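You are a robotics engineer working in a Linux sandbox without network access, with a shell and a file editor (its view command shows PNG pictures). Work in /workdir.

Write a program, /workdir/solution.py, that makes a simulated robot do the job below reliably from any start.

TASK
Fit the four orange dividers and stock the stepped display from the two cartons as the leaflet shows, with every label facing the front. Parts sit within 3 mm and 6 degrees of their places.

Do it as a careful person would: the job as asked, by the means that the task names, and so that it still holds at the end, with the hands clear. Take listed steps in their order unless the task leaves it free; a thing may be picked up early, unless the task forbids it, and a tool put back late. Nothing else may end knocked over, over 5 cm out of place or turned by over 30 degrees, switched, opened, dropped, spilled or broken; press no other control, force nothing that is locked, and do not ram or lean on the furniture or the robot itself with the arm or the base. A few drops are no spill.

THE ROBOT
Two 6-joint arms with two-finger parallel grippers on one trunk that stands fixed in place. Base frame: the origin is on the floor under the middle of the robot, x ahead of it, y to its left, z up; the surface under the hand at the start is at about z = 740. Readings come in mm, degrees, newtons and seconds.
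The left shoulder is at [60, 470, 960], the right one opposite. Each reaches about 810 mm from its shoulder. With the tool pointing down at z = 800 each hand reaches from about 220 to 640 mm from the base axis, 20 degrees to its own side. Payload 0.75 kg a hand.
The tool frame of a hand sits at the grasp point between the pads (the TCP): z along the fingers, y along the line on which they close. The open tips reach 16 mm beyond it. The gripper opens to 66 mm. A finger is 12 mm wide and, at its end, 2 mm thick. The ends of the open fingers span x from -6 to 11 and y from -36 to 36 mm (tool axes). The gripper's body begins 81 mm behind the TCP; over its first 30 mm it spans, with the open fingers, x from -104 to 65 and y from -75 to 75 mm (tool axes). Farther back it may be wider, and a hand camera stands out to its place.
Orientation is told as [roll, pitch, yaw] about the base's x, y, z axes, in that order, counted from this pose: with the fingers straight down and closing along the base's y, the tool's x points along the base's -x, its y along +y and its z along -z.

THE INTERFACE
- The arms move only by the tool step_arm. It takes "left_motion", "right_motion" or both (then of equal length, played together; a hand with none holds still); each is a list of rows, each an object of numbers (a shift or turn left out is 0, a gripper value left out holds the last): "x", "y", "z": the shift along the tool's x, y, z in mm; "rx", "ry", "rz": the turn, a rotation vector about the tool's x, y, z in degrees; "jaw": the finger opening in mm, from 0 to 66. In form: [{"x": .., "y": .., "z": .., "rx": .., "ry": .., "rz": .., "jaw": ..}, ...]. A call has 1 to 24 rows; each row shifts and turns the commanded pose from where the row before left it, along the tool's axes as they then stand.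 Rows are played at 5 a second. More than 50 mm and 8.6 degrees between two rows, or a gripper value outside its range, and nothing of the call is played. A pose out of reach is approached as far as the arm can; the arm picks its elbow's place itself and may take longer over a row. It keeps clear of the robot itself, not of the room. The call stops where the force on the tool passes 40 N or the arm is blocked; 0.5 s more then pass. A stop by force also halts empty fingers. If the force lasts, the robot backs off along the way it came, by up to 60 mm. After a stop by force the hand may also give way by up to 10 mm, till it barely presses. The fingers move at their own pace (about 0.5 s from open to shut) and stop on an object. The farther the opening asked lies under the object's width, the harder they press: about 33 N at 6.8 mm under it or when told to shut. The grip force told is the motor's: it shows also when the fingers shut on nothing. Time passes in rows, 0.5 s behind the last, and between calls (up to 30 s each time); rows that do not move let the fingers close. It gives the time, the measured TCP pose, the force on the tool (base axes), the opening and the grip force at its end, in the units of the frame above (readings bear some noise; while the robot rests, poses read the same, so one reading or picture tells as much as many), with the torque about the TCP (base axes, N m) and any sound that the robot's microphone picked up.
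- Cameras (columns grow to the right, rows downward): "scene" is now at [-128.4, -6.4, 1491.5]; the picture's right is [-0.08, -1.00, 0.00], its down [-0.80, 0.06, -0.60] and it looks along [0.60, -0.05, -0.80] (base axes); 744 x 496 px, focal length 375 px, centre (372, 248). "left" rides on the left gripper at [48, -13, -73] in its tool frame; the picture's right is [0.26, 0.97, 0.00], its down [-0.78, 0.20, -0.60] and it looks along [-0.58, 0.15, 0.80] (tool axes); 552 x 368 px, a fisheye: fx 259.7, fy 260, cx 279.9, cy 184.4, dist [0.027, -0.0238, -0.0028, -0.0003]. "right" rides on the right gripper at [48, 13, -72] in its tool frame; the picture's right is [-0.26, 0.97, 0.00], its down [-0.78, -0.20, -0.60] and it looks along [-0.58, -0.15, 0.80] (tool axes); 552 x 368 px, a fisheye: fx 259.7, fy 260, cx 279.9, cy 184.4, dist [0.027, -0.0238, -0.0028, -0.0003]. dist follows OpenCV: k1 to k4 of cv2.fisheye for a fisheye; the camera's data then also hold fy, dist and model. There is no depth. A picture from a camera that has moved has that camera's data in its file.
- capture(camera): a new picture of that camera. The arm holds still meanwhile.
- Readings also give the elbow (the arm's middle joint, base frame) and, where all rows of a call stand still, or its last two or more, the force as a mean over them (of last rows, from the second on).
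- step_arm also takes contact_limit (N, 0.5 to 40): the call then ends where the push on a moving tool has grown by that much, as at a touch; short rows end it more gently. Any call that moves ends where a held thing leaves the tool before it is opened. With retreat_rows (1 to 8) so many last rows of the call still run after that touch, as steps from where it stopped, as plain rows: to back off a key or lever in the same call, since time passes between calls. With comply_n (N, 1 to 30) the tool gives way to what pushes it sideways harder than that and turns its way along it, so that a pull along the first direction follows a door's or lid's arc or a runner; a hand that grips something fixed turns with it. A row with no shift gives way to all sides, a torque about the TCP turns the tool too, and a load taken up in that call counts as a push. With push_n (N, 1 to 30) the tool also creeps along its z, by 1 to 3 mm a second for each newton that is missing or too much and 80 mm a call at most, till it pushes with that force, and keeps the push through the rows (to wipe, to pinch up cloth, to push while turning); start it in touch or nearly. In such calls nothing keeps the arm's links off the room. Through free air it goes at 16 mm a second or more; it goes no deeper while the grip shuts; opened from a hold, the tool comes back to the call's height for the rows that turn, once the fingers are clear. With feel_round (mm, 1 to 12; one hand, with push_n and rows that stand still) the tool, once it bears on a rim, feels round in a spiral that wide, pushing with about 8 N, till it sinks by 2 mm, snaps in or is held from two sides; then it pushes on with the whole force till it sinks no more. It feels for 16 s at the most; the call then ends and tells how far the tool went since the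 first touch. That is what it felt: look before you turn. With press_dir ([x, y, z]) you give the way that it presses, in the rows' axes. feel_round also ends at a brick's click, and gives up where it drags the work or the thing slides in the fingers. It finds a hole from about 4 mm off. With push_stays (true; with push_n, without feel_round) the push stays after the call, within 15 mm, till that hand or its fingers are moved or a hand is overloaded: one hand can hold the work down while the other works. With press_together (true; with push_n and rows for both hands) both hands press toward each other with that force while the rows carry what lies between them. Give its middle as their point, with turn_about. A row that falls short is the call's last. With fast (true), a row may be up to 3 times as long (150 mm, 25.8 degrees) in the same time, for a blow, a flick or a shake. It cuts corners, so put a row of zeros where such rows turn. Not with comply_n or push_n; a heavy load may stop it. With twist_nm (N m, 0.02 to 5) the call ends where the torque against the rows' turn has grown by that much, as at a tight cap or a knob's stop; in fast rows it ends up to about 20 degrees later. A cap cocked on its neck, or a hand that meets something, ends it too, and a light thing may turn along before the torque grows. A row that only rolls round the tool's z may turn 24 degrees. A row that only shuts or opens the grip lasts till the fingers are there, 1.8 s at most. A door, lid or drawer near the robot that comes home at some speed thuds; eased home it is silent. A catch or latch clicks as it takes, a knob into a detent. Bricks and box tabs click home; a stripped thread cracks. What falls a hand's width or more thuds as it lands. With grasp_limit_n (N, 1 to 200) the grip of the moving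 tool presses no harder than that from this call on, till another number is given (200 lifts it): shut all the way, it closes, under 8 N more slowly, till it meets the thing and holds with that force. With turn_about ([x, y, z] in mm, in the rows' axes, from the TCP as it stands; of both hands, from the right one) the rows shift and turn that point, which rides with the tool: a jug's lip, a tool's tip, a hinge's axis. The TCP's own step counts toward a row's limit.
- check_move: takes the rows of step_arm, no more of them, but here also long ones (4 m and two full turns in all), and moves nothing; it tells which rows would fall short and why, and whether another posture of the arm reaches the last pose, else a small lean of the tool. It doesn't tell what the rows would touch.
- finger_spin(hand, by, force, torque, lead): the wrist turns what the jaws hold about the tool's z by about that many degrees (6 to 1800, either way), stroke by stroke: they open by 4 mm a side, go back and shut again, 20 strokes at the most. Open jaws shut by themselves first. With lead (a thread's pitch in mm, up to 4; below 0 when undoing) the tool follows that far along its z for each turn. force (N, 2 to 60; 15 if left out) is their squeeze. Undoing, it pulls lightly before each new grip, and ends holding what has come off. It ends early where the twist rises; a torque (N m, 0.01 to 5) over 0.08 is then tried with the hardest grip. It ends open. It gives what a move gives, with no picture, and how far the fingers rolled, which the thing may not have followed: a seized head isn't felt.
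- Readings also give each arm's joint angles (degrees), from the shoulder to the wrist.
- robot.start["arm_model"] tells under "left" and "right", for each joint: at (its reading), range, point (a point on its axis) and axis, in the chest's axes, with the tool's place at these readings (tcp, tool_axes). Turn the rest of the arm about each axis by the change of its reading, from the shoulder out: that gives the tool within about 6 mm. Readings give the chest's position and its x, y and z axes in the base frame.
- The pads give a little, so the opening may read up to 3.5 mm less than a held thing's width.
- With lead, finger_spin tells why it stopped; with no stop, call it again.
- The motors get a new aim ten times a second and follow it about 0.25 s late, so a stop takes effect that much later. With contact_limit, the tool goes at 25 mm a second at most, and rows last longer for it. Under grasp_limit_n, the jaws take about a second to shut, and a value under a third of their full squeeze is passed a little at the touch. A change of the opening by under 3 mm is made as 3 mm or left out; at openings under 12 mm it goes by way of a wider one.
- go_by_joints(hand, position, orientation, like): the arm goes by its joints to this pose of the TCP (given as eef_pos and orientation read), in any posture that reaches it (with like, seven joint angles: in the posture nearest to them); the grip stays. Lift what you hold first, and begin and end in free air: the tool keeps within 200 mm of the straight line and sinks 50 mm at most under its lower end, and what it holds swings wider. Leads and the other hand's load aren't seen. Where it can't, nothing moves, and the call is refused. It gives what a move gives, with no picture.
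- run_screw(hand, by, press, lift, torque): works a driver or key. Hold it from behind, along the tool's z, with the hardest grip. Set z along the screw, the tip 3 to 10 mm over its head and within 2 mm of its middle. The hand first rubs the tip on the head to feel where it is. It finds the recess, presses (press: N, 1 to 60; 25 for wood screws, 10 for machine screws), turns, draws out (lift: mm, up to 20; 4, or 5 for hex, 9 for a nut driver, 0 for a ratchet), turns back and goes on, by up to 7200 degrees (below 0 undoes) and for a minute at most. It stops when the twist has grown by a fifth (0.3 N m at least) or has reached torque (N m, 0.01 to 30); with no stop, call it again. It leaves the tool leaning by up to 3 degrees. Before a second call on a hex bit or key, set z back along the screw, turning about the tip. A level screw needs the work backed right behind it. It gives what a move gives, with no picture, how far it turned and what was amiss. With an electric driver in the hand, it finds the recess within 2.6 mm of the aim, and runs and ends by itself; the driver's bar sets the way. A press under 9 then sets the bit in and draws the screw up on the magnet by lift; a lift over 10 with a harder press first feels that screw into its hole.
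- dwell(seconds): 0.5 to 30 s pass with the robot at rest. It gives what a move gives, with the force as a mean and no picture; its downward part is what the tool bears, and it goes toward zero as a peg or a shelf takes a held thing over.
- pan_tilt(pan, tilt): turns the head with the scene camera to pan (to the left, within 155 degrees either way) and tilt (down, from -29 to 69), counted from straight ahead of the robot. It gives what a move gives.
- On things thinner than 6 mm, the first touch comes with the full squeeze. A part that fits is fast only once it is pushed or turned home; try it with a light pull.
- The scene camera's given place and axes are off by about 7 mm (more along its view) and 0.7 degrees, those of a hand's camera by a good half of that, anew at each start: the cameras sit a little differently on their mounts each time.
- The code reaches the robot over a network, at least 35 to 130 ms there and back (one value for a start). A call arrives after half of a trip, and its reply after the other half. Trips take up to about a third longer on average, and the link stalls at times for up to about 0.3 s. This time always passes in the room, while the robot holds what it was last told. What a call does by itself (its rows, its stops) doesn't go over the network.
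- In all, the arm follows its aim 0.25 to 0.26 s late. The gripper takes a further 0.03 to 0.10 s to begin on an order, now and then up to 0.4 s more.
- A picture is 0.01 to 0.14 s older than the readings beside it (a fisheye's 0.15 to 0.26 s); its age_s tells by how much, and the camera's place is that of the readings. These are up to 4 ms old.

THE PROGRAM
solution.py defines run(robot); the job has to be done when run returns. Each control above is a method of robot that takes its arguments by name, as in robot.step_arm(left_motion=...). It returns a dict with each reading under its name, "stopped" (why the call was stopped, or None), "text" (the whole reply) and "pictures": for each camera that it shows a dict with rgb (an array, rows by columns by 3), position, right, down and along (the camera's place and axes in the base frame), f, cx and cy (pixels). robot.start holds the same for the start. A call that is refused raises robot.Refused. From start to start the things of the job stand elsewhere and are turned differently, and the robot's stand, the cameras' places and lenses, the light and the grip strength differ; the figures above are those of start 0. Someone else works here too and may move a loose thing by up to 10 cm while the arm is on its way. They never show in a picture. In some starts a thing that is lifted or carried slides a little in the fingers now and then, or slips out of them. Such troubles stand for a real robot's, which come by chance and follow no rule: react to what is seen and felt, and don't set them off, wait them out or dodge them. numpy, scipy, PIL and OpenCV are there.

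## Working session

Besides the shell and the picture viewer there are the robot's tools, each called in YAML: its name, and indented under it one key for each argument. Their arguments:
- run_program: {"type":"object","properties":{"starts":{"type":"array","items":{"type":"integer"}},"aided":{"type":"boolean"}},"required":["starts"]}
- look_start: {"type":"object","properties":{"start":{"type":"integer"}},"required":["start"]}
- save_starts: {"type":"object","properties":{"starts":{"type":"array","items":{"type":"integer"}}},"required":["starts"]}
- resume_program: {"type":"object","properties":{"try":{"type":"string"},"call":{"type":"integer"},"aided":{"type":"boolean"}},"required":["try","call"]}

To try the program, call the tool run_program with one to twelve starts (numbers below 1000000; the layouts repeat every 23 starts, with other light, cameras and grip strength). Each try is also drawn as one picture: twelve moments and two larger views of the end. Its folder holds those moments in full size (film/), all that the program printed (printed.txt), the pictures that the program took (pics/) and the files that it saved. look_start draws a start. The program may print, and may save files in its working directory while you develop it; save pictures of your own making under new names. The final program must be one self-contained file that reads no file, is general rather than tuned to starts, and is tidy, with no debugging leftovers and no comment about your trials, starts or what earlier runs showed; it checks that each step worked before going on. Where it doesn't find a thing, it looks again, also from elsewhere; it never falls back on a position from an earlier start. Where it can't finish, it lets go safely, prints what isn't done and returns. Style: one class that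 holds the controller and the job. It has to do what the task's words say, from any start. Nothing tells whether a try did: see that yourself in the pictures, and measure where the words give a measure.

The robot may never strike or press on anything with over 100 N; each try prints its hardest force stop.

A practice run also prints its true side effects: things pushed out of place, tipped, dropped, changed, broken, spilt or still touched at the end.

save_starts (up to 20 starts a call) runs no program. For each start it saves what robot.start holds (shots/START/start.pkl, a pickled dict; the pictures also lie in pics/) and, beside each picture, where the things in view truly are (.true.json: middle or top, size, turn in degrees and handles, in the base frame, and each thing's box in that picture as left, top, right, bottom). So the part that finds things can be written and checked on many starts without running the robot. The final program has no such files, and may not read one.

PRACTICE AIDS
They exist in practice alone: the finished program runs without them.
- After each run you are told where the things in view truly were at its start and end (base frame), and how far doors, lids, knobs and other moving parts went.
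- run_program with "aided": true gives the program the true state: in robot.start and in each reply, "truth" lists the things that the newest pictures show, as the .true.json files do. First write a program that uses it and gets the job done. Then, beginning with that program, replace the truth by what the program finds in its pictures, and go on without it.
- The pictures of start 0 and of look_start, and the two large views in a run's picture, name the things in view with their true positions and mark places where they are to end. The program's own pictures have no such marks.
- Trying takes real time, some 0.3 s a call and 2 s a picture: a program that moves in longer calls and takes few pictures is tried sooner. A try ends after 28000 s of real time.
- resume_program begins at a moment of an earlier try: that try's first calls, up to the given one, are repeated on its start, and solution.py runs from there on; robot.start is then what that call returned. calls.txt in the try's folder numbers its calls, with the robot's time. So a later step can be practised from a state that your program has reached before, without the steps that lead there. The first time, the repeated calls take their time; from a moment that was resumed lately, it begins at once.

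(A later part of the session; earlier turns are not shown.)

run_program:
  starts: [921,923,924,928,929,930,934,935,936,937,939,942]

```text
start 921: the program ran to its end; ended at 1548 s after 681 calls; force stops 0; side effects: none; picture: runs/035_start921/film.png
truly, at the start (base frame, mm): shelf divider middle [421.0, 128.0, 772.0], turned -82.0 degrees; shelf divider middle [428.0, 78.0, 772.0], turned -82.0 degrees; shelf divider middle [435.0, 29.0, 772.0], turned -82.0 degrees; shelf divider middle [442.0, -21.0, 772.0], turned -82.0 degrees; baby talc bottle middle [596.0, 422.0, 828.0], turned -63.0 degrees; baby talc bottle middle [583.0, 328.0, 828.0], turned -148.0 degrees; body spray can middle [769.0, -332.0, 808.0], turned -21.0 degrees; body spray can middle [783.0, -421.0, 808.0], turned -126.0 degrees; blue gel bottle middle [699.0, -435.0, 812.0], turned -11.0 degrees; mint toothpaste box middle [500.0, 390.0, 761.0], turned -94.0 degrees; mint toothpaste box middle [426.0, 400.0, 761.0], turned -103.0 degrees; cotton swab tub middle [685.0, -346.0, 787.0], turned -146.0 degrees; cotton swab tub middle [615.0, -449.0, 787.0], turned -41.0 degrees; school glue bottle middle [601.0, -360.0, 798.0], turned -136.0 degrees; divider rest middle [431.0, 53.0, 752.0], turned -82.0 degrees; shallow carton middle [510.0, 389.0, 757.0], turned -98.0 degrees
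truly, at the end (base frame, mm): shelf divider middle [562.0, 33.0, 776.0], turned -90.0 degrees; shelf divider middle [649.0, 33.0, 810.0], turned -90.0 degrees; shelf divider middle [649.0, -127.0, 810.0], turned -90.0 degrees; shelf divider middle [561.0, -129.0, 776.0], turned -90.0 degrees; baby talc bottle middle [648.0, 80.0, 870.0], turned -90.0 degrees; baby talc bottle middle [648.0, 169.0, 870.0], turned -90.0 degrees; body spray can middle [649.0, -9.0, 850.0], turned -88.0 degrees; body spray can middle [649.0, -85.0, 850.0], turned -92.0 degrees; blue gel bottle middle [649.0, -171.0, 854.0], turned -91.0 degrees; mint toothpaste box middle [561.0, 123.0, 769.0], turned -91.0 degrees; mint toothpaste box middle [562.0, 125.0, 802.0], turned -90.0 degrees; cotton swab tub middle [559.0, -85.0, 795.0], turned -90.0 degrees; cotton swab tub middle [562.0, -10.0, 795.0], turned -90.0 degrees; school glue bottle middle [561.0, -172.0, 806.0], turned -90.0 degrees; shallow carton middle [510.0, 389.0, 757.0], turned -98.0 degrees

start 923: the program ran to its end; ended at 1655 s after 768 calls; force stops 0; side effects: none; picture: runs/035_start923/film.png
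truly, at the start (base frame, mm): shelf divider middle [388.0, -100.0, 772.0], turned -77.0 degrees; shelf divider middle [399.0, -149.0, 772.0], turned -77.0 degrees; shelf divider middle [411.0, -198.0, 772.0], turned -77.0 degrees; shelf divider middle [422.0, -246.0, 772.0], turned -77.0 degrees; baby talc bottle middle [564.0, 376.0, 828.0], turned -34.0 degrees; baby talc bottle middle [599.0, 287.0, 828.0], turned -119.0 degrees; body spray can middle [652.0, -447.0, 808.0], turned -24.0 degrees; body spray can middle [661.0, -537.0, 808.0], turned -129.0 degrees; blue gel bottle middle [577.0, -546.0, 812.0], turned -14.0 degrees; mint toothpaste box middle [497.0, 301.0, 761.0], turned -65.0 degrees; mint toothpaste box middle [427.0, 273.0, 761.0], turned -74.0 degrees; cotton swab tub middle [567.0, -456.0, 787.0], turned -149.0 degrees; cotton swab tub middle [492.0, -555.0, 787.0], turned -44.0 degrees; school glue bottle middle [483.0, -465.0, 798.0], turned -139.0 degrees; divider rest middle [405.0, -173.0, 752.0], turned -77.0 degrees; shallow carton middle [572.0, -501.0, 757.0], turned -84.0 degrees
truly, at the end (base frame, mm): shelf divider middle [649.0, -70.0, 810.0], turned -90.0 degrees; shelf divider middle [648.0, -227.0, 810.0], turned -90.0 degrees; shelf divider middle [561.0, -68.0, 776.0], turned -90.0 degrees; shelf divider middle [561.0, -227.0, 776.0], turned -90.0 degrees; baby talc bottle middle [650.0, 68.0, 870.0], turned -90.0 degrees; baby talc bottle middle [650.0, -19.0, 870.0], turned -91.0 degrees; body spray can middle [649.0, -110.0, 850.0], turned -90.0 degrees; body spray can middle [648.0, -185.0, 850.0], turned -89.0 degrees; blue gel bottle middle [649.0, -272.0, 854.0], turned -91.0 degrees; mint toothpaste box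 middle [561.0, 24.0, 769.0], turned -90.0 degrees; mint toothpaste box middle [560.0, 24.0, 802.0], turned -91.0 degrees; cotton swab tub middle [561.0, -111.0, 795.0], turned -89.0 degrees; cotton swab tub middle [561.0, -183.0, 795.0], turned -90.0 degrees; school glue bottle middle [561.0, -272.0, 806.0], turned -90.0 degrees; shallow carton middle [572.0, -501.0, 757.0], turned -84.0 degrees

start 924: the program ran to its end; ended at 1349 s after 580 calls; force stops 0; side effects: none; picture: runs/035_start924/film.png
truly, at the start (base frame, mm): shelf divider middle [443.0, -68.0, 772.0], turned -100.0 degrees; shelf divider middle [434.0, -118.0, 772.0], turned -100.0 degrees; shelf divider middle [425.0, -167.0, 772.0], turned -100.0 degrees; shelf divider middle [416.0, -216.0, 772.0], turned -100.0 degrees; baby talc bottle middle [753.0, 388.0, 828.0], turned -42.0 degrees; baby talc bottle middle [775.0, 296.0, 828.0], turned -127.0 degrees; body spray can middle [605.0, -384.0, 808.0], turned -21.0 degrees; body spray can middle [618.0, -473.0, 808.0], turned -126.0 degrees; blue gel bottle middle [534.0, -486.0, 812.0], turned -11.0 degrees; mint toothpaste box middle [676.0, 324.0, 761.0], turned -73.0 degrees; mint toothpaste box middle [603.0, 306.0, 761.0], turned -82.0 degrees; cotton swab tub middle [521.0, -397.0, 787.0], turned -146.0 degrees; cotton swab tub middle [450.0, -499.0, 787.0], turned -41.0 degrees; school glue bottle middle [437.0, -410.0, 798.0], turned -136.0 degrees; divider rest middle [430.0, -142.0, 752.0], turned -100.0 degrees; shallow carton middle [528.0, -441.0, 757.0], turned -81.0 degrees
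truly, at the end (base frame, mm): shelf divider middle [649.0, -18.0, 810.0], turned -90.0 degrees; shelf divider middle [649.0, -177.0, 810.0], turned -90.0 degrees; shelf divider middle [561.0, -18.0, 776.0], turned -90.0 degrees; shelf divider middle [561.0, -177.0, 776.0], turned -90.0 degrees; baby talc bottle middle [649.0, 29.0, 870.0], turned -90.0 degrees; baby talc bottle middle [649.0, 118.0, 870.0], turned -90.0 degrees; body spray can middle [649.0, -135.0, 850.0], turned -90.0 degrees; body spray can middle [649.0, -60.0, 850.0], turned -91.0 degrees; blue gel bottle middle [649.0, -222.0, 854.0], turned -91.0 degrees; mint toothpaste box middle [561.0, 74.0, 769.0], turned -90.0 degrees; mint toothpaste box middle [561.0, 75.0, 802.0], turned -90.0 degrees; cotton swab tub middle [562.0, -61.0, 795.0], turned -90.0 degrees; cotton swab tub middle [562.0, -136.0, 795.0], turned -91.0 degrees; school glue bottle middle [562.0, -223.0, 806.0], turned -90.0 degrees; shallow carton middle [528.0, -441.0, 757.0], turned -81.0 degrees

start 928: the program ran to its end; ended at 1489 s after 666 calls; force stops 0; side effects: none; picture: runs/035_start928/film.png
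truly, at the start (base frame, mm): shelf divider middle [428.0, -3.0, 772.0], turned -108.0 degrees; shelf divider middle [413.0, -50.0, 772.0], turned -108.0 degrees; shelf divider middle [397.0, -98.0, 772.0], turned -108.0 degrees; shelf divider middle [381.0, -145.0, 772.0], turned -108.0 degrees; baby talc bottle middle [687.0, 454.0, 828.0], turned -44.0 degrees; baby talc bottle middle [704.0, 361.0, 828.0], turned -129.0 degrees; body spray can middle [712.0, -392.0, 808.0], turned -50.0 degrees; body spray can middle [682.0, -476.0, 808.0], turned -155.0 degrees; blue gel bottle middle [602.0, -448.0, 812.0], turned -40.0 degrees; mint toothpaste box middle [607.0, 393.0, 761.0], turned -75.0 degrees; mint toothpaste box middle [533.0, 379.0, 761.0], turned -84.0 degrees; cotton swab tub middle [632.0, -363.0, 787.0], turned -175.0 degrees; cotton swab tub middle [522.0, -419.0, 787.0], turned -70.0 degrees; school glue bottle middle [552.0, -335.0, 798.0], turned -165.0 degrees; divider rest middle [405.0, -74.0, 752.0], turned -108.0 degrees
truly, at the end (base frame, mm): shelf divider middle [561.0, 32.0, 776.0], turned -90.0 degrees; shelf divider middle [649.0, -127.0, 810.0], turned -90.0 degrees; shelf divider middle [561.0, -127.0, 776.0], turned -90.0 degrees; baby talc bottle middle [650.0, 79.0, 870.0], turned -90.0 degrees; baby talc bottle middle [650.0, 169.0, 870.0], turned -90.0 degrees; body spray can middle [650.0, -85.0, 850.0], turned -90.0 degrees; body spray can middle [649.0, -10.0, 850.0], turned -88.0 degrees; blue gel bottle middle [649.0, -171.0, 854.0], turned -91.0 degrees; mint toothpaste box middle [563.0, 123.0, 769.0], turned -90.0 degrees; mint toothpaste box middle [561.0, 124.0, 802.0], turned -90.0 degrees; cotton swab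 tub middle [561.0, -10.0, 795.0], turned -90.0 degrees; cotton swab tub middle [561.0, -85.0, 795.0], turned -90.0 degrees; school glue bottle middle [562.0, -171.0, 806.0], turned -90.0 degrees

start 929: the program ran to its end; ended at 1468 s after 644 calls; force stops 0; side effects: none; picture: runs/035_start929/film.png
truly, at the start (base frame, mm): shelf divider middle [450.0, 46.0, 772.0], turned -96.0 degrees; shelf divider middle [445.0, -4.0, 772.0], turned -96.0 degrees; shelf divider middle [439.0, -54.0, 772.0], turned -96.0 degrees; shelf divider middle [434.0, -104.0, 772.0], turned -96.0 degrees; baby talc bottle middle [784.0, 429.0, 828.0], turned -57.0 degrees; baby talc bottle middle [780.0, 335.0, 828.0], turned -142.0 degrees; body spray can middle [617.0, -372.0, 808.0], turned -46.0 degrees; body spray can middle [593.0, -459.0, 808.0], turned -151.0 degrees; blue gel bottle middle [511.0, -436.0, 812.0], turned -36.0 degrees; mint toothpaste box middle [692.0, 388.0, 761.0], turned -88.0 degrees; mint toothpaste box middle [617.0, 390.0, 761.0], turned -97.0 degrees; cotton swab tub middle [535.0, -349.0, 787.0], turned -171.0 degrees; cotton swab tub middle [429.0, -413.0, 787.0], turned -66.0 degrees; school glue bottle middle [454.0, -326.0, 798.0], turned -161.0 degrees; shallow carton middle [523.0, -393.0, 757.0], turned -106.0 degrees; divider rest middle [442.0, -29.0, 752.0], turned -96.0 degrees
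truly, at the end (base frame, mm): shelf divider middle [561.0, 33.0, 776.0], turned -90.0 degrees; shelf divider middle [649.0, -127.0, 810.0], turned -90.0 degrees; shelf divider middle [649.0, 32.0, 810.0], turned -90.0 degrees; shelf divider middle [561.0, -127.0, 776.0], turned -90.0 degrees; baby talc bottle middle [649.0, 79.0, 870.0], turned -91.0 degrees; baby talc bottle middle [650.0, 168.0, 870.0], turned -90.0 degrees; body spray can middle [650.0, -86.0, 850.0], turned -90.0 degrees; body spray can middle [649.0, -10.0, 850.0], turned -90.0 degrees; blue gel bottle middle [650.0, -172.0, 854.0], turned -91.0 degrees; mint toothpaste box middle [560.0, 125.0, 769.0], turned -90.0 degrees; mint toothpaste box middle [560.0, 123.0, 802.0], turned -90.0 degrees; cotton swab tub middle [561.0, -11.0, 795.0], turned -90.0 degrees; cotton swab tub middle [562.0, -86.0, 795.0], turned -91.0 degrees; school glue bottle middle [561.0, -171.0, 806.0], turned -90.0 degrees; shallow carton middle [523.0, -392.0, 757.0], turned -106.0 degrees
Looking again: the right arm stopped in row 6 (right hand): the held thing left the tool.

start 930: the program ran to its end; ended at 1805 s after 773 calls; force stops 0; side effects: none; picture: runs/035_start930/film.png
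truly, at the start (base frame, mm): shelf divider middle [450.0, 79.0, 772.0], turned -102.0 degrees; shelf divider middle [440.0, 31.0, 772.0], turned -102.0 degrees; shelf divider middle [429.0, -18.0, 772.0], turned -102.0 degrees; shelf divider middle [419.0, -67.0, 772.0], turned -102.0 degrees; baby talc bottle middle [652.0, 420.0, 828.0], turned -80.0 degrees; baby talc bottle middle [613.0, 334.0, 828.0], turned -165.0 degrees; body spray can middle [571.0, -310.0, 808.0], turned -31.0 degrees; body spray can middle [569.0, -400.0, 808.0], turned -136.0 degrees; blue gel bottle middle [484.0, -398.0, 812.0], turned -21.0 degrees; mint toothpaste box middle [552.0, 417.0, 761.0], turned -111.0 degrees; mint toothpaste box middle [484.0, 448.0, 761.0], turned -120.0 degrees; cotton swab tub middle [486.0, -308.0, 787.0], turned -156.0 degrees; cotton swab tub middle [399.0, -396.0, 787.0], turned -51.0 degrees; school glue bottle middle [401.0, -306.0, 798.0], turned -146.0 degrees; divider rest middle [435.0, 6.0, 752.0], turned -102.0 degrees; shallow carton middle [485.0, -353.0, 757.0], turned -91.0 degrees
truly, at the end (base frame, mm): shelf divider middle [561.0, 32.0, 776.0], turned -90.0 degrees; shelf divider middle [649.0, -127.0, 810.0], turned -90.0 degrees; shelf divider middle [561.0, -127.0, 776.0], turned -90.0 degrees; shelf divider middle [649.0, 32.0, 810.0], turned -90.0 degrees; baby talc bottle middle [649.0, 79.0, 870.0], turned -91.0 degrees; baby talc bottle middle [648.0, 169.0, 870.0], turned -90.0 degrees; body spray can middle [650.0, -10.0, 850.0], turned -87.0 degrees; body spray can middle [649.0, -86.0, 850.0], turned -90.0 degrees; blue gel bottle middle [649.0, -173.0, 854.0], turned -91.0 degrees; mint toothpaste box middle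 [561.0, 123.0, 769.0], turned -90.0 degrees; mint toothpaste box middle [561.0, 125.0, 802.0], turned -90.0 degrees; cotton swab tub middle [560.0, -10.0, 795.0], turned -89.0 degrees; cotton swab tub middle [561.0, -86.0, 795.0], turned -90.0 degrees; school glue bottle middle [562.0, -172.0, 806.0], turned -90.0 degrees; shallow carton middle [485.0, -353.0, 757.0], turned -91.0 degrees; shallow carton middle [561.0, 412.0, 757.0], turned -115.0 degrees
Looking again: the right arm stopped in row 6 (right hand): the held thing left the tool.
Looking again: the left arm stopped in row 17 (left hand): the held thing left the tool.

start 934: the program ran to its end; ended at 1640 s after 691 calls; force stops 0; side effects: none; picture: runs/035_start934/film.png
truly, at the start (base frame, mm): shelf divider middle [427.0, 140.0, 772.0], turned -108.0 degrees; shelf divider middle [412.0, 93.0, 772.0], turned -108.0 degrees; shelf divider middle [397.0, 45.0, 772.0], turned -108.0 degrees; shelf divider middle [381.0, -3.0, 772.0], turned -108.0 degrees; baby talc bottle middle [743.0, 373.0, 828.0], turned -72.0 degrees; baby talc bottle middle [716.0, 282.0, 828.0], turned -157.0 degrees; body spray can middle [727.0, -384.0, 808.0], turned -39.0 degrees; body spray can middle [714.0, -473.0, 808.0], turned -144.0 degrees; blue gel bottle middle [630.0, -460.0, 812.0], turned -29.0 degrees; mint toothpaste box middle [644.0, 355.0, 761.0], turned -103.0 degrees; mint toothpaste box middle [572.0, 377.0, 761.0], turned -112.0 degrees; cotton swab tub middle [643.0, -371.0, 787.0], turned -164.0 degrees; cotton swab tub middle [546.0, -448.0, 787.0], turned -59.0 degrees; school glue bottle middle [559.0, -359.0, 798.0], turned -154.0 degrees; divider rest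 middle [404.0, 69.0, 752.0], turned -108.0 degrees; shallow carton middle [636.0, -416.0, 757.0], turned -99.0 degrees
truly, at the end (base frame, mm): shelf divider middle [561.0, 32.0, 776.0], turned -90.0 degrees; shelf divider middle [649.0, 33.0, 810.0], turned -90.0 degrees; shelf divider middle [561.0, -127.0, 776.0], turned -90.0 degrees; shelf divider middle [649.0, -127.0, 810.0], turned -90.0 degrees; baby talc bottle middle [649.0, 79.0, 870.0], turned -90.0 degrees; baby talc bottle middle [650.0, 167.0, 870.0], turned -90.0 degrees; body spray can middle [650.0, -86.0, 850.0], turned -90.0 degrees; body spray can middle [648.0, -9.0, 850.0], turned -89.0 degrees; blue gel bottle middle [650.0, -172.0, 854.0], turned -91.0 degrees; mint toothpaste box middle [561.0, 123.0, 769.0], turned -90.0 degrees; mint toothpaste box middle [562.0, 125.0, 802.0], turned -90.0 degrees; cotton swab tub middle [561.0, -10.0, 795.0], turned -89.0 degrees; cotton swab tub middle [561.0, -86.0, 795.0], turned -90.0 degrees; school glue bottle middle [561.0, -172.0, 806.0], turned -88.0 degrees
Looking again: the left arm stopped in row 4 (left hand): the held thing left the tool.

start 935: the program ran to its end; ended at 1596 s after 701 calls; force stops 0; side effects: none; picture: runs/035_start935/film.png
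truly, at the start (base frame, mm): shelf divider middle [441.0, 52.0, 772.0], turned -109.0 degrees; shelf divider middle [424.0, 5.0, 772.0], turned -109.0 degrees; shelf divider middle [408.0, -43.0, 772.0], turned -109.0 degrees; shelf divider middle [391.0, -90.0, 772.0], turned -109.0 degrees; baby talc bottle middle [761.0, 427.0, 828.0], turned -64.0 degrees; baby talc bottle middle [747.0, 333.0, 828.0], turned -149.0 degrees; body spray can middle [657.0, -344.0, 808.0], turned -49.0 degrees; body spray can middle [627.0, -429.0, 808.0], turned -154.0 degrees; blue gel bottle middle [547.0, -401.0, 812.0], turned -39.0 degrees; mint toothpaste box middle [666.0, 395.0, 761.0], turned -95.0 degrees; mint toothpaste box middle [592.0, 406.0, 761.0], turned -104.0 degrees; cotton swab tub middle [577.0, -316.0, 787.0], turned -174.0 degrees; cotton swab tub middle [466.0, -372.0, 787.0], turned -69.0 degrees; school glue bottle middle [496.0, -288.0, 798.0], turned -164.0 degrees; divider rest middle [416.0, -19.0, 752.0], turned -109.0 degrees
truly, at the end (base frame, mm): shelf divider middle [561.0, 32.0, 776.0], turned -90.0 degrees; shelf divider middle [561.0, -127.0, 776.0], turned -90.0 degrees; shelf divider middle [649.0, -127.0, 810.0], turned -90.0 degrees; shelf divider middle [649.0, 32.0, 810.0], turned -90.0 degrees; baby talc bottle middle [649.0, 80.0, 870.0], turned -90.0 degrees; baby talc bottle middle [648.0, 169.0, 870.0], turned -90.0 degrees; body spray can middle [649.0, -86.0, 850.0], turned -90.0 degrees; body spray can middle [649.0, -9.0, 850.0], turned -89.0 degrees; blue gel bottle middle [649.0, -172.0, 854.0], turned -91.0 degrees; mint toothpaste box middle [562.0, 123.0, 769.0], turned -91.0 degrees; mint toothpaste box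 middle [561.0, 124.0, 802.0], turned -90.0 degrees; cotton swab tub middle [561.0, -10.0, 795.0], turned -91.0 degrees; cotton swab tub middle [561.0, -85.0, 795.0], turned -89.0 degrees; school glue bottle middle [562.0, -172.0, 806.0], turned -90.0 degrees; shallow carton middle [562.0, -358.0, 757.0], turned -109.0 degrees

start 936: the program ran to its end; ended at 1502 s after 659 calls; force stops 0; side effects: none; picture: runs/035_start936/film.png
truly, at the start (base frame, mm): shelf divider middle [364.0, 127.0, 772.0], turned -61.0 degrees; shelf divider middle [388.0, 83.0, 772.0], turned -61.0 degrees; shelf divider middle [413.0, 40.0, 772.0], turned -61.0 degrees; shelf divider middle [437.0, -4.0, 772.0], turned -61.0 degrees; baby talc bottle middle [741.0, 545.0, 828.0], turned -48.0 degrees; baby talc bottle middle [752.0, 451.0, 828.0], turned -133.0 degrees; body spray can middle [639.0, -255.0, 808.0], turned -37.0 degrees; body spray can middle [628.0, -344.0, 808.0], turned -142.0 degrees; blue gel bottle middle [544.0, -334.0, 812.0], turned -27.0 degrees; mint toothpaste box middle [657.0, 489.0, 761.0], turned -79.0 degrees; mint toothpaste box middle [583.0, 479.0, 761.0], turned -88.0 degrees; cotton swab tub middle [555.0, -245.0, 787.0], turned -162.0 degrees; cotton swab tub middle [459.0, -324.0, 787.0], turned -57.0 degrees; school glue bottle middle [470.0, -235.0, 798.0], turned -152.0 degrees; divider rest middle [401.0, 61.0, 752.0], turned -61.0 degrees; shallow carton middle [549.0, -290.0, 757.0], turned -97.0 degrees
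truly, at the end (base frame, mm): shelf divider middle [649.0, -27.0, 810.0], turned -90.0 degrees; shelf divider middle [561.0, 132.0, 776.0], turned -90.0 degrees; shelf divider middle [649.0, 132.0, 810.0], turned -90.0 degrees; shelf divider middle [561.0, -27.0, 776.0], turned -90.0 degrees; baby talc bottle middle [649.0, 268.0, 870.0], turned -90.0 degrees; baby talc bottle middle [648.0, 179.0, 870.0], turned -90.0 degrees; body spray can middle [648.0, 89.0, 850.0], turned -92.0 degrees; body spray can middle [648.0, 15.0, 850.0], turned -92.0 degrees; blue gel bottle middle [649.0, -72.0, 854.0], turned -91.0 degrees; mint toothpaste box middle [561.0, 223.0, 769.0], turned -91.0 degrees; mint toothpaste box middle [561.0, 224.0, 802.0], turned -90.0 degrees; cotton swab tub middle [560.0, 15.0, 795.0], turned -90.0 degrees; cotton swab tub middle [561.0, 90.0, 795.0], turned -89.0 degrees; school glue bottle middle [560.0, -72.0, 806.0], turned -90.0 degrees

start 937: the program ran to its end; ended at 1781 s after 806 calls; force stops 0; side effects: none; picture: runs/035_start937/film.png
truly, at the start (base frame, mm): shelf divider middle [400.0, 110.0, 772.0], turned -80.0 degrees; shelf divider middle [408.0, 60.0, 772.0], turned -80.0 degrees; shelf divider middle [417.0, 11.0, 772.0], turned -80.0 degrees; shelf divider middle [426.0, -38.0, 772.0], turned -80.0 degrees; baby talc bottle middle [594.0, 423.0, 828.0], turned -42.0 degrees; baby talc bottle middle [614.0, 331.0, 828.0], turned -127.0 degrees; body spray can middle [681.0, -302.0, 808.0], turned -17.0 degrees; body spray can middle [702.0, -390.0, 808.0], turned -122.0 degrees; blue gel bottle middle [619.0, -410.0, 812.0], turned -7.0 degrees; mint toothpaste box middle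 [516.0, 360.0, 761.0], turned -73.0 degrees; mint toothpaste box middle [442.0, 343.0, 761.0], turned -82.0 degrees; cotton swab tub middle [598.0, -322.0, 787.0], turned -142.0 degrees; cotton swab tub middle [536.0, -430.0, 787.0], turned -37.0 degrees; school glue bottle middle [515.0, -342.0, 798.0], turned -132.0 degrees; divider rest middle [413.0, 36.0, 752.0], turned -80.0 degrees; shallow carton middle [525.0, 362.0, 757.0], turned -77.0 degrees
truly, at the end (base frame, mm): shelf divider middle [561.0, 32.0, 776.0], turned -90.0 degrees; shelf divider middle [649.0, -127.0, 810.0], turned -90.0 degrees; shelf divider middle [649.0, 32.0, 810.0], turned -90.0 degrees; shelf divider middle [561.0, -127.0, 776.0], turned -90.0 degrees; baby talc bottle middle [648.0, 79.0, 870.0], turned -90.0 degrees; baby talc bottle middle [649.0, 168.0, 870.0], turned -90.0 degrees; body spray can middle [649.0, -85.0, 850.0], turned -91.0 degrees; body spray can middle [649.0, -10.0, 850.0], turned -88.0 degrees; blue gel bottle middle [649.0, -171.0, 854.0], turned -92.0 degrees; mint toothpaste box middle [561.0, 124.0, 769.0], turned -90.0 degrees; mint toothpaste box middle [561.0, 124.0, 802.0], turned -90.0 degrees; cotton swab tub middle [561.0, -84.0, 795.0], turned -90.0 degrees; cotton swab tub middle [560.0, -9.0, 795.0], turned -90.0 degrees; school glue bottle middle [561.0, -171.0, 806.0], turned -89.0 degrees; shallow carton middle [525.0, 362.0, 757.0], turned -77.0 degrees

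start 939: the program ran to its end; ended at 867 s after 461 calls; force stops 0; side effects: none; picture: runs/035_start939/film.png
truly, at the start (base frame, mm): shelf divider middle [391.0, 61.0, 772.0], turned -88.0 degrees; shelf divider middle [393.0, 11.0, 772.0], turned -88.0 degrees; shelf divider middle [394.0, -39.0, 772.0], turned -88.0 degrees; shelf divider middle [396.0, -89.0, 772.0], turned -88.0 degrees; baby talc bottle middle [725.0, 381.0, 828.0], turned -69.0 degrees; baby talc bottle middle [703.0, 289.0, 828.0], turned -154.0 degrees; body spray can middle [676.0, -371.0, 808.0], turned -49.0 degrees; body spray can middle [647.0, -457.0, 808.0], turned -154.0 degrees; blue gel bottle middle [567.0, -430.0, 812.0], turned -39.0 degrees; mint toothpaste box middle [627.0, 359.0, 761.0], turned -100.0 degrees; mint toothpaste box middle [554.0, 377.0, 761.0], turned -109.0 degrees; cotton swab tub middle [595.0, -344.0, 787.0], turned -174.0 degrees; cotton swab tub middle [486.0, -402.0, 787.0], turned -69.0 degrees; school glue bottle middle [515.0, -317.0, 798.0], turned -164.0 degrees; divider rest middle [393.0, -14.0, 752.0], turned -88.0 degrees; shallow carton middle [581.0, -387.0, 757.0], turned -109.0 degrees
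truly, at the end (base frame, mm): shelf divider middle [561.0, 32.0, 776.0], turned -90.0 degrees; shelf divider middle [648.0, -127.0, 810.0], turned -90.0 degrees; shelf divider middle [650.0, 32.0, 810.0], turned -90.0 degrees; shelf divider middle [561.0, -127.0, 776.0], turned -90.0 degrees; baby talc bottle middle [650.0, 78.0, 870.0], turned -90.0 degrees; baby talc bottle middle [703.0, 289.0, 828.0], turned -154.0 degrees; body spray can middle [676.0, -371.0, 808.0], turned -49.0 degrees; body spray can middle [650.0, -10.0, 850.0], turned -89.0 degrees; blue gel bottle middle [567.0, -430.0, 812.0], turned -39.0 degrees; mint toothpaste box middle [627.0, 359.0, 761.0], turned -100.0 degrees; mint toothpaste box middle [555.0, 377.0, 761.0], turned -109.0 degrees; cotton swab tub middle [595.0, -344.0, 787.0], turned -174.0 degrees; cotton swab tub middle [486.0, -402.0, 787.0], turned -69.0 degrees; school glue bottle middle [515.0, -317.0, 798.0], turned -164.0 degrees; shallow carton middle [581.0, -387.0, 757.0], turned -109.0 degrees
reach so far.
Looking again: the left arm does not reach so far.
Looking again: the left arm does not reach so far.
Looking again: the left arm does not reach so far.
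Looking again: the left arm does not reach so far.
Looking again: the left arm does not reach so far.
Looking again: the left arm does not reach so far.
Looking again: the left arm does not reach so far.
Looking again: the left arm does not reach so far.
Looking again: the left arm does not reach so far.
Looking again: the left arm does not reach so far.
Looking again: the left arm does not reach so far.
Looking again: the left arm does not reach so far.
Looking again: the left arm does not reach so far.
Looking again: the left arm does not reach so far.
Looking again: the left arm does not reach so far.
Looking again: the left arm does not reach so far.
Looking again: the left arm does not reach so far.
Looking again: the left arm does not reach so far.
Looking again: the left arm does not reach so far.
Looking again: the left arm does not reach so far.
Looking again: the left arm does not reach so far.
Looking again: the left arm does not reach so far.
Looking again: the left arm does not reach so far.
Looking again: the left arm does not reach so far.
Looking again: the left arm does not reach so far.
Looking again: the left arm does not reach so far.
Looking again: the left arm does not reach so far.
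Looking again: the left arm does not reach so far.
Looking again: the left arm does not reach so far.
Looking again: the left arm does not reach so far.
Looking again: the left arm does not reach so far.
Looking again: the left arm does not reach so far.
Looking again: the left arm does not reach so far.
Looking again: the left arm does not reach so far.
Looking again: the left arm does not reach so far.
Looking again: the left arm does not reach so far.
Looking again: the left arm does not reach so far.
Looking again: the left arm does not reach so far.
The left hand may not be clear: the left arm does not reach so far.
Not done: the talc at [136.1  79.3] in the display.
Not done: the can at [136.1 -85.2] in the display.
Not done: the talc at [136.1 167.6] in the display.
Not done: the gel at [ 136.1 -171.7] in the display.
Not done: the toothpaste at [ 48.5 123.3] in the display.
Not done: the toothpaste at [ 48.5 123.3] in the display.
Not done: the tub at [ 48.5 -10. ] in the display.
Not done: the tub at [ 48.5 -85.1] in the display.
Not done: the glue at [  48.5 -171.1] in the display.

start 942: the program ran to its end; ended at 1582 s after 692 calls; force stops 0; side effects: none; picture: runs/035_start942/film.png
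truly, at the start (base frame, mm): shelf divider middle [433.0, 136.0, 772.0], turned -90.0 degrees; shelf divider middle [433.0, 86.0, 772.0], turned -90.0 degrees; shelf divider middle [434.0, 36.0, 772.0], turned -90.0 degrees; shelf divider middle [434.0, -14.0, 772.0], turned -90.0 degrees; baby talc bottle middle [767.0, 436.0, 828.0], turned -60.0 degrees; baby talc bottle middle [758.0, 342.0, 828.0], turned -145.0 degrees; body spray can middle [641.0, -370.0, 808.0], turned -49.0 degrees; body spray can middle [611.0, -455.0, 808.0], turned -154.0 degrees; blue gel bottle middle [531.0, -427.0, 812.0], turned -39.0 degrees; mint toothpaste box middle [673.0, 400.0, 761.0], turned -91.0 degrees; mint toothpaste box middle [599.0, 406.0, 761.0], turned -100.0 degrees; cotton swab tub middle [561.0, -342.0, 787.0], turned -174.0 degrees; cotton swab tub middle [451.0, -398.0, 787.0], turned -69.0 degrees; school glue bottle middle [481.0, -313.0, 798.0], turned -164.0 degrees; divider rest middle [434.0, 61.0, 752.0], turned -90.0 degrees; shallow carton middle [546.0, -384.0, 757.0], turned -109.0 degrees
truly, at the end (base frame, mm): shelf divider middle [561.0, 32.0, 776.0], turned -90.0 degrees; shelf divider middle [649.0, 32.0, 810.0], turned -90.0 degrees; shelf divider middle [649.0, -127.0, 810.0], turned -90.0 degrees; shelf divider middle [561.0, -127.0, 776.0], turned -90.0 degrees; baby talc bottle middle [649.0, 79.0, 870.0], turned -90.0 degrees; baby talc bottle middle [649.0, 167.0, 870.0], turned -90.0 degrees; body spray can middle [649.0, -86.0, 850.0], turned -89.0 degrees; body spray can middle [649.0, -9.0, 850.0], turned -88.0 degrees; blue gel bottle middle [649.0, -171.0, 854.0], turned -91.0 degrees; mint toothpaste box middle [561.0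, 125.0, 769.0], turned -90.0 degrees; mint toothpaste box middle [562.0, 125.0, 802.0], turned -90.0 degrees; cotton swab tub middle [562.0, -11.0, 795.0], turned -89.0 degrees; cotton swab tub middle [560.0, -85.0, 795.0], turned -90.0 degrees; school glue bottle middle [562.0, -172.0, 806.0], turned -90.0 degrees; shallow carton middle [546.0, -384.0, 757.0], turned -109.0 degrees
```

```bash
cd /workdir/w; ls ../runs/035_start939; uniq -c ../runs/035_start939/printed.txt | head -20; wc -l ../runs/035_start939/calls.txt; grep -n -i 'stop\|reach\|go_by' ../runs/035_start939/calls.txt | head -20 | cut -c1-300; head -3 ../runs/035_start939/calls.txt | cut -c1-400; ls ../runs/035_start939/pics | tail -12
```

```text
calls.txt
film
film.png
pics
printed.txt
solution.py
     85 Looking again: the left arm does not reach so far.
      1 The left hand may not be clear: the left arm does not reach so far.
      1 Not done: the talc at [136.1  79.3] in the display.
      1 Not done: the can at [136.1 -85.2] in the display.
      1 Not done: the talc at [136.1 167.6] in the display.
      1 Not done: the gel at [ 136.1 -171.7] in the display.
      2 Not done: the toothpaste at [ 48.5 123.3] in the display.
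      1 Not done: the tub at [ 48.5 -10. ] in the display.
      1 Not done: the tub at [ 48.5 -85.1] in the display.
      1 Not done: the glue at [  48.5 -171.1] in the display.
461 ../runs/035_start939/calls.txt
1 1.5 s pan_tilt
2 7.0 s step_arm
3 11.3 s step_arm
299_left.json
299_left.png
304_left.json
304_left.png
313_left.json
313_left.png
318_left.json
318_left.png
323_left.json
323_left.png
326_left.json
326_left.png
```

View /workdir/runs/035_start939/film.png

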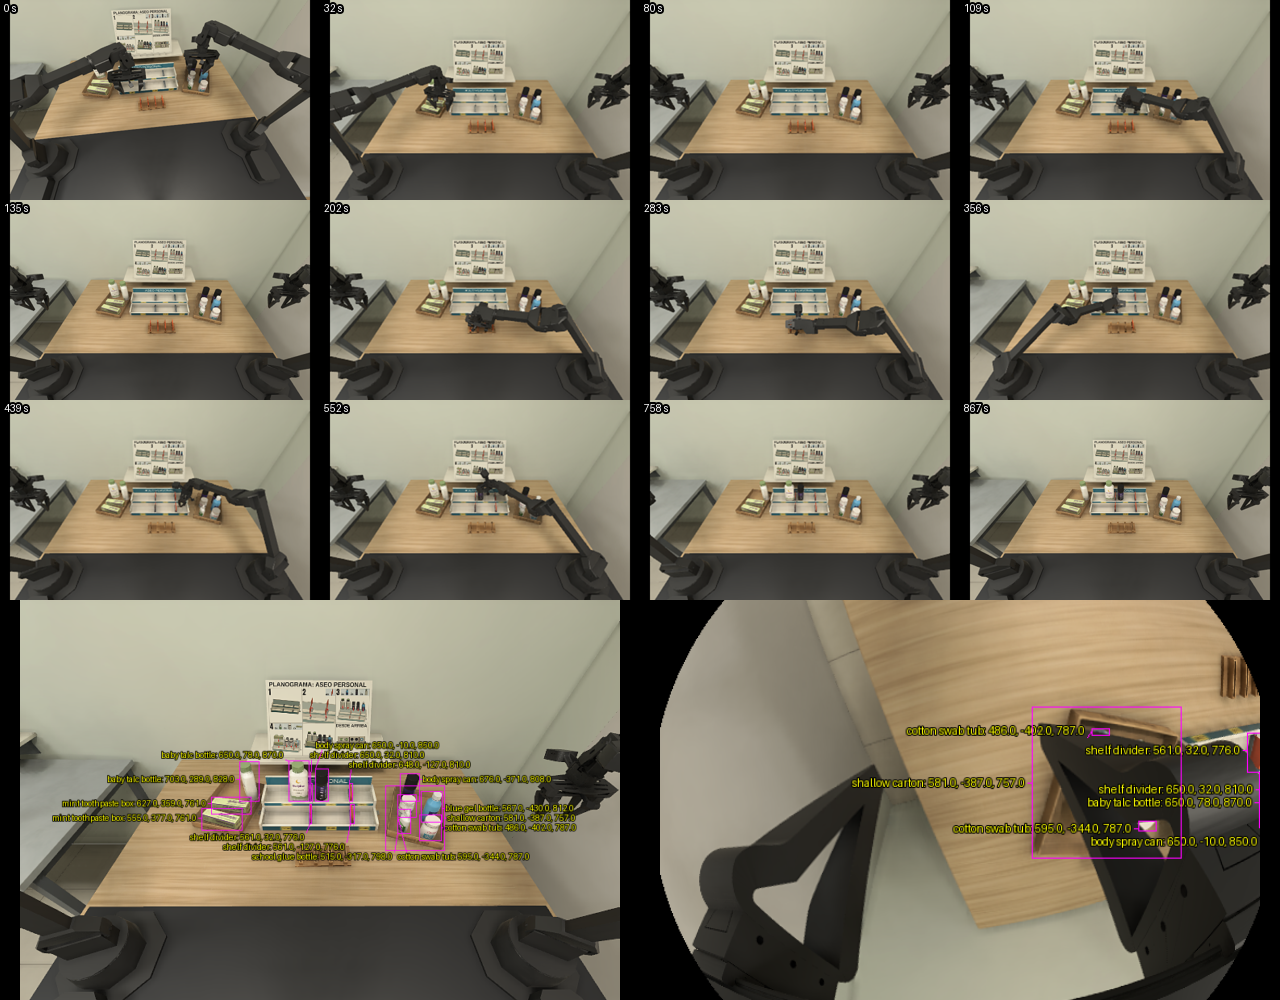

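```bash
cd /workdir/w && sed -n '296,345p' ../runs/035_start939/calls.txt | tr '\n' ';'; echo; tail -12 ../runs/035_start939/calls.txt | tr '\n' ';'; echo; for n in 313 318 323 326; do cat ../runs/035_start939/pics/${n}_left.json | tr -d ' \n' | cut -c1-330; echo; done; python3 - <<'E'
import cv2,numpy as np
ims=[cv2.imread(f'../runs/035_start939/pics/{n}_left.png')[::-1,::-1] for n in (304,313,318,323,326)]
import glob
f=sorted(glob.glob('../runs/035_start939/film/*'));print(f)
ims.append(cv2.resize(cv2.imread(f[-3]),(552,368)))
cv2.imwrite('a.png',np.vstack([np.hstack(ims[:3]),np.hstack(ims[3:])]))
E
```

```text
296 691.1 s step_arm;297 692.3 s step_arm;298 693.5 s step_arm;299 694.7 s step_arm;300 695.9 s step_arm;301 697.1 s step_arm;302 698.3 s step_arm;303 699.6 s step_arm;304 700.8 s step_arm;305 701.8 s step_arm;306 702.9 s step_arm;307 703.9 s step_arm;308 705.1 s step_arm;309 706.3 s step_arm;310 707.4 s step_arm;311 708.4 s step_arm;312 709.6 s step_arm;313 710.6 s step_arm;314 711.7 s step_arm;315 712.8 s step_arm;316 714.0 s step_arm;317 715.0 s step_arm;318 716.1 s step_arm;319 717.1 s step_arm;320 718.3 s step_arm;321 719.2 s step_arm;322 720.3 s step_arm;323 721.3 s step_arm;324 722.5 s step_arm;325 723.5 s step_arm;326 724.6 s step_arm;327 725.6 s step_arm;328 726.8 s step_arm;329 727.8 s step_arm;330 728.9 s step_arm;331 729.7 s step_arm;332 730.9 s step_arm;333 731.7 s step_arm;334 732.8 s step_arm;335 733.6 s step_arm;336 734.8 s step_arm;337 735.6 s step_arm;338 736.7 s step_arm;339 737.7 s step_arm;340 738.9 s step_arm;341 739.9 s step_arm;342 741.0 s step_arm;343 742.1 s step_arm;344 743.3 s step_arm;345 744.3 s step_arm;
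450 855.0 s step_arm;451 856.1 s step_arm;452 857.3 s step_arm;453 858.6 s step_arm;454 859.7 s step_arm;455 860.7 s step_arm;456 861.9 s step_arm;457 862.9 s step_arm;458 864.0 s step_arm;459 864.8 s step_arm;460 866.0 s step_arm;461 866.8 s step_arm;
{"position":[582.9,139.0,949.5],"right":[0.6716,0.7198,-0.1754],"down":[0.1462,0.1033,0.9839],"along":[0.7264,-0.6864,-0.0358],"f":259.7,"cx":279.9,"cy":184.4,"fy":260.0,"dist":[0.027,-0.0238,-0.0028,-0.0003],"model":"fisheye","age_s":0.217}

{"position":[583.5,140.1,952.9],"right":[0.6711,0.7203,-0.1756],"down":[0.146,0.1038,0.9839],"along":[0.7268,-0.6859,-0.0356],"f":259.7,"cx":279.9,"cy":184.4,"fy":260.0,"dist":[0.027,-0.0238,-0.0028,-0.0003],"model":"fisheye","age_s":0.227}

{"position":[509.2,160.1,1020.7],"right":[0.447,0.894,-0.0305],"down":[0.6233,-0.2869,0.7276],"along":[0.6417,-0.3442,-0.6854],"f":259.7,"cx":279.9,"cy":184.4,"fy":260.0,"dist":[0.027,-0.0238,-0.0028,-0.0003],"model":"fisheye","age_s":0.224}

{"position":[534.9,105.2,1070.1],"right":[0.1762,0.9811,-0.0803],"down":[0.2327,0.0377,0.9718],"along":[0.9564,-0.1899,-0.2216],"f":259.7,"cx":279.9,"cy":184.4,"fy":260.0,"dist":[0.027,-0.0238,-0.0028,-0.0003],"model":"fisheye","age_s":0.203}

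['../runs/035_start939/film/00_0s.png', '../runs/035_start939/film/01_32s.png', '../runs/035_start939/film/02_80s.png', '../runs/035_start939/film/03_109s.png', '../runs/035_start939/film/04_135s.png', '../runs/035_start939/film/05_202s.png', '../runs/035_start939/film/06_283s.png', '../runs/035_start939/film/07_356s.png', '../runs/035_start939/film/08_439s.png', '../runs/035_start939/film/09_552s.png', '../runs/035_start939/film/10_758s.png', '../runs/035_start939/film/11_867s.png']
```

View /workdir/w/a.png

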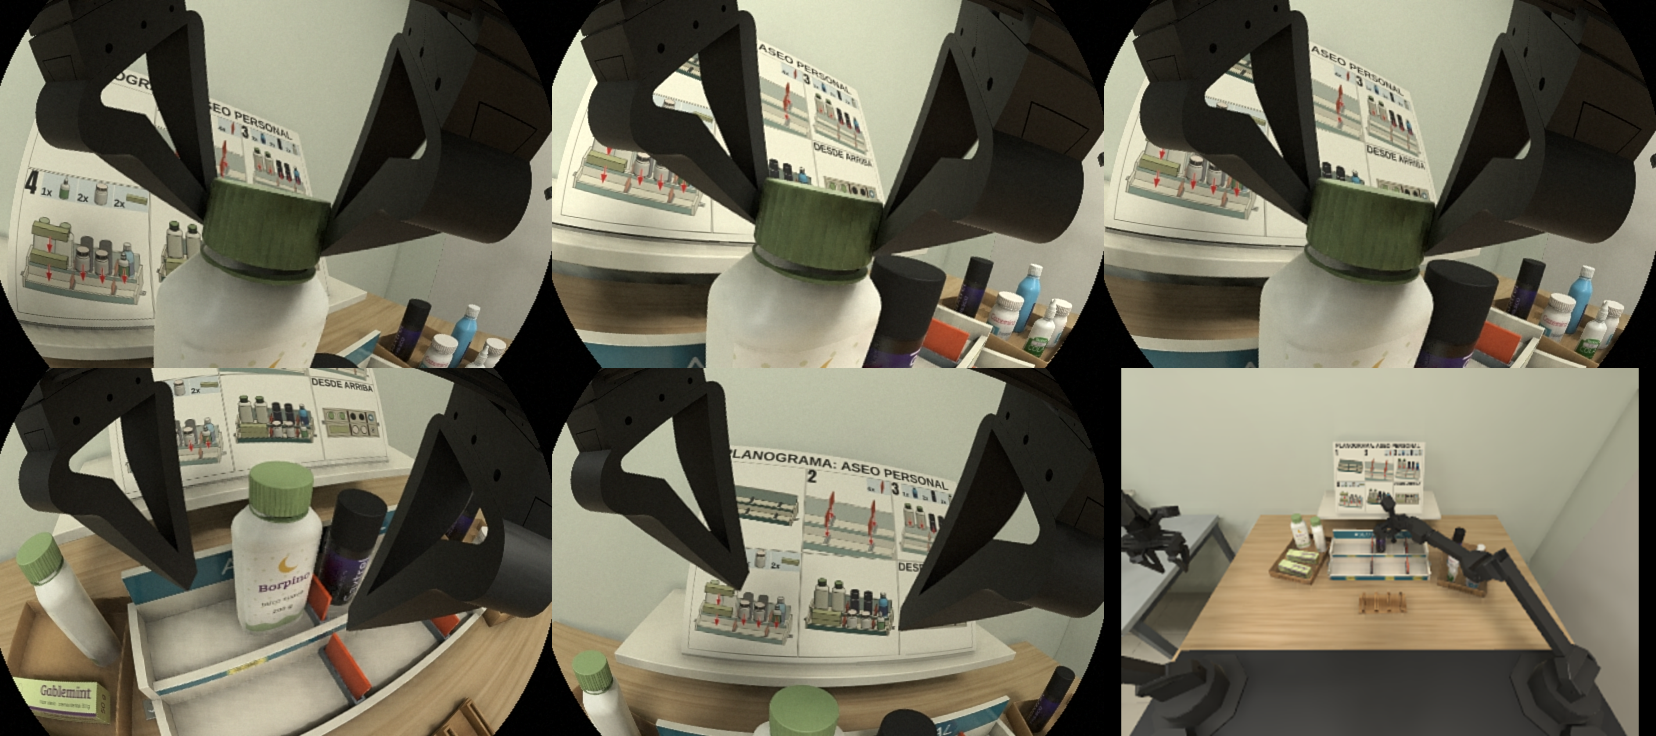

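```bash
cd /workdir/w && ls ../runs/035_start939/pics/*.png | wc -l; ls ../runs/035_start939/pics/*.png | head -8; grep -c capture ../runs/035_start939/calls.txt; sed -n '225,296p' ../runs/035_start939/calls.txt | tr '\n' ';'; grep -n 'go_by\|dwell' ../runs/035_start939/calls.txt
```

```text
86
../runs/035_start939/pics/000_left.png
../runs/035_start939/pics/000_right.png
../runs/035_start939/pics/000_scene.png
../runs/035_start939/pics/005_scene.png
../runs/035_start939/pics/006_scene.png
../runs/035_start939/pics/010_left.png
../runs/035_start939/pics/012_left.png
../runs/035_start939/pics/014_left.png
83
225 549.1 s step_arm;226 549.9 s step_arm;227 550.0 s capture;228 551.8 s step_arm;229 554.3 s step_arm;230 556.5 s step_arm;231 559.5 s step_arm;232 559.6 s capture;233 565.9 s step_arm;234 569.2 s step_arm;235 569.3 s capture;236 571.5 s step_arm;237 573.3 s step_arm;238 576.2 s step_arm;239 576.3 s capture;240 578.6 s step_arm;241 580.6 s step_arm;242 582.6 s step_arm;243 584.5 s step_arm;244 585.3 s step_arm;245 585.4 s capture;246 587.1 s step_arm;247 589.7 s step_arm;248 593.7 s step_arm;249 597.3 s step_arm;250 597.4 s capture;251 605.1 s step_arm;252 610.2 s step_arm;253 610.2 s capture;254 614.0 s step_arm;255 616.4 s step_arm;256 616.4 s capture;257 619.2 s step_arm;258 621.0 s step_arm;259 624.0 s step_arm;260 624.0 s capture;261 626.2 s step_arm;262 630.3 s step_arm;263 633.5 s step_arm;264 636.1 s step_arm;265 636.1 s capture;266 638.8 s step_arm;267 640.6 s step_arm;268 642.4 s step_arm;269 644.1 s step_arm;270 645.9 s step_arm;271 647.7 s step_arm;272 648.4 s step_arm;273 648.5 s capture;274 650.7 s step_arm;275 652.5 s step_arm;276 654.2 s step_arm;277 655.0 s step_arm;278 655.1 s capture;279 656.9 s step_arm;280 659.5 s step_arm;281 661.4 s step_arm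;282 664.4 s step_arm;283 664.5 s capture;284 668.4 s step_arm;285 670.7 s step_arm;286 670.8 s capture;287 676.1 s step_arm;288 679.7 s step_arm;289 682.9 s step_arm;290 684.5 s step_arm;291 685.6 s step_arm;292 686.6 s step_arm;293 687.6 s step_arm;294 688.9 s step_arm;295 690.0 s step_arm;296 691.1 s step_arm;
```

```bash
cd /workdir && cat > solution.py <<'E'
def run(robot):
    s=robot.start
    print([l for l in s['text'].split('\n') if not l.startswith(('right','chest','head'))], s.get('stopped'))
E
```

```text
(no output)
```

resume_program:
  try: "035_start939"
  call: 284

```text
start 939: the program ran to its end; ended at 668 s after 0 calls; force stops 0; side effects: none; picture: runs/036_start939/film.png
truly, at the start (base frame, mm): shelf divider middle [391.0, 61.0, 772.0], turned -88.0 degrees; shelf divider middle [393.0, 11.0, 772.0], turned -88.0 degrees; shelf divider middle [394.0, -39.0, 772.0], turned -88.0 degrees; shelf divider middle [396.0, -89.0, 772.0], turned -88.0 degrees; baby talc bottle middle [725.0, 381.0, 828.0], turned -69.0 degrees; baby talc bottle middle [703.0, 289.0, 828.0], turned -154.0 degrees; body spray can middle [676.0, -371.0, 808.0], turned -49.0 degrees; body spray can middle [647.0, -457.0, 808.0], turned -154.0 degrees; blue gel bottle middle [567.0, -430.0, 812.0], turned -39.0 degrees; mint toothpaste box middle [627.0, 359.0, 761.0], turned -100.0 degrees; mint toothpaste box middle [554.0, 377.0, 761.0], turned -109.0 degrees; cotton swab tub middle [595.0, -344.0, 787.0], turned -174.0 degrees; cotton swab tub middle [486.0, -402.0, 787.0], turned -69.0 degrees; school glue bottle middle [515.0, -317.0, 798.0], turned -164.0 degrees; divider rest middle [393.0, -14.0, 752.0], turned -88.0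 degrees; shallow carton middle [581.0, -387.0, 757.0], turned -109.0 degrees
truly, at the end (base frame, mm): shelf divider middle [561.0, 32.0, 776.0], turned -90.0 degrees; shelf divider middle [648.0, -127.0, 810.0], turned -90.0 degrees; shelf divider middle [650.0, 32.0, 810.0], turned -90.0 degrees; shelf divider middle [561.0, -127.0, 776.0], turned -90.0 degrees; baby talc bottle middle [650.0, 78.0, 870.0], turned -90.0 degrees; baby talc bottle middle [703.0, 289.0, 828.0], turned -154.0 degrees; body spray can middle [676.0, -371.0, 808.0], turned -49.0 degrees; body spray can middle [650.0, -10.0, 850.0], turned -89.0 degrees; blue gel bottle middle [567.0, -430.0, 812.0], turned -39.0 degrees; mint toothpaste box middle [627.0, 359.0, 761.0], turned -100.0 degrees; mint toothpaste box middle [555.0, 377.0, 761.0], turned -109.0 degrees; cotton swab tub middle [595.0, -344.0, 787.0], turned -174.0 degrees; cotton swab tub middle [486.0, -402.0, 787.0], turned -69.0 degrees; school glue bottle middle [515.0, -317.0, 798.0], turned -164.0 degrees; leaflet middle [884.0, 0.0, 1013.0], turned -90.0 degrees; divider rest middle [395.0, -14.0, 752.0], turned -89.0 degrees
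['time: 668.4', 'left_eef_pos: [619.3, 86.6, 1061.7]', 'left_orientation: [6.1, -42.2, -25.5]', 'left_wrist_force: [12.4, -9.2, 4.7]', 'left_wrist_torque: [0.08, 0.15, -0.02]', 'left_grip_width: 66.0', 'left_finger_force: 0.1', 'left_joint angles: [38.8, 57.9, 0.0, 4.4, -15.2, 77.9, 13.4]', 'left_elbow: [283.1, 291.0, 1069.0]', "left joints allow a turn about the tool's z of: [200.0, -150.0]"] None
```

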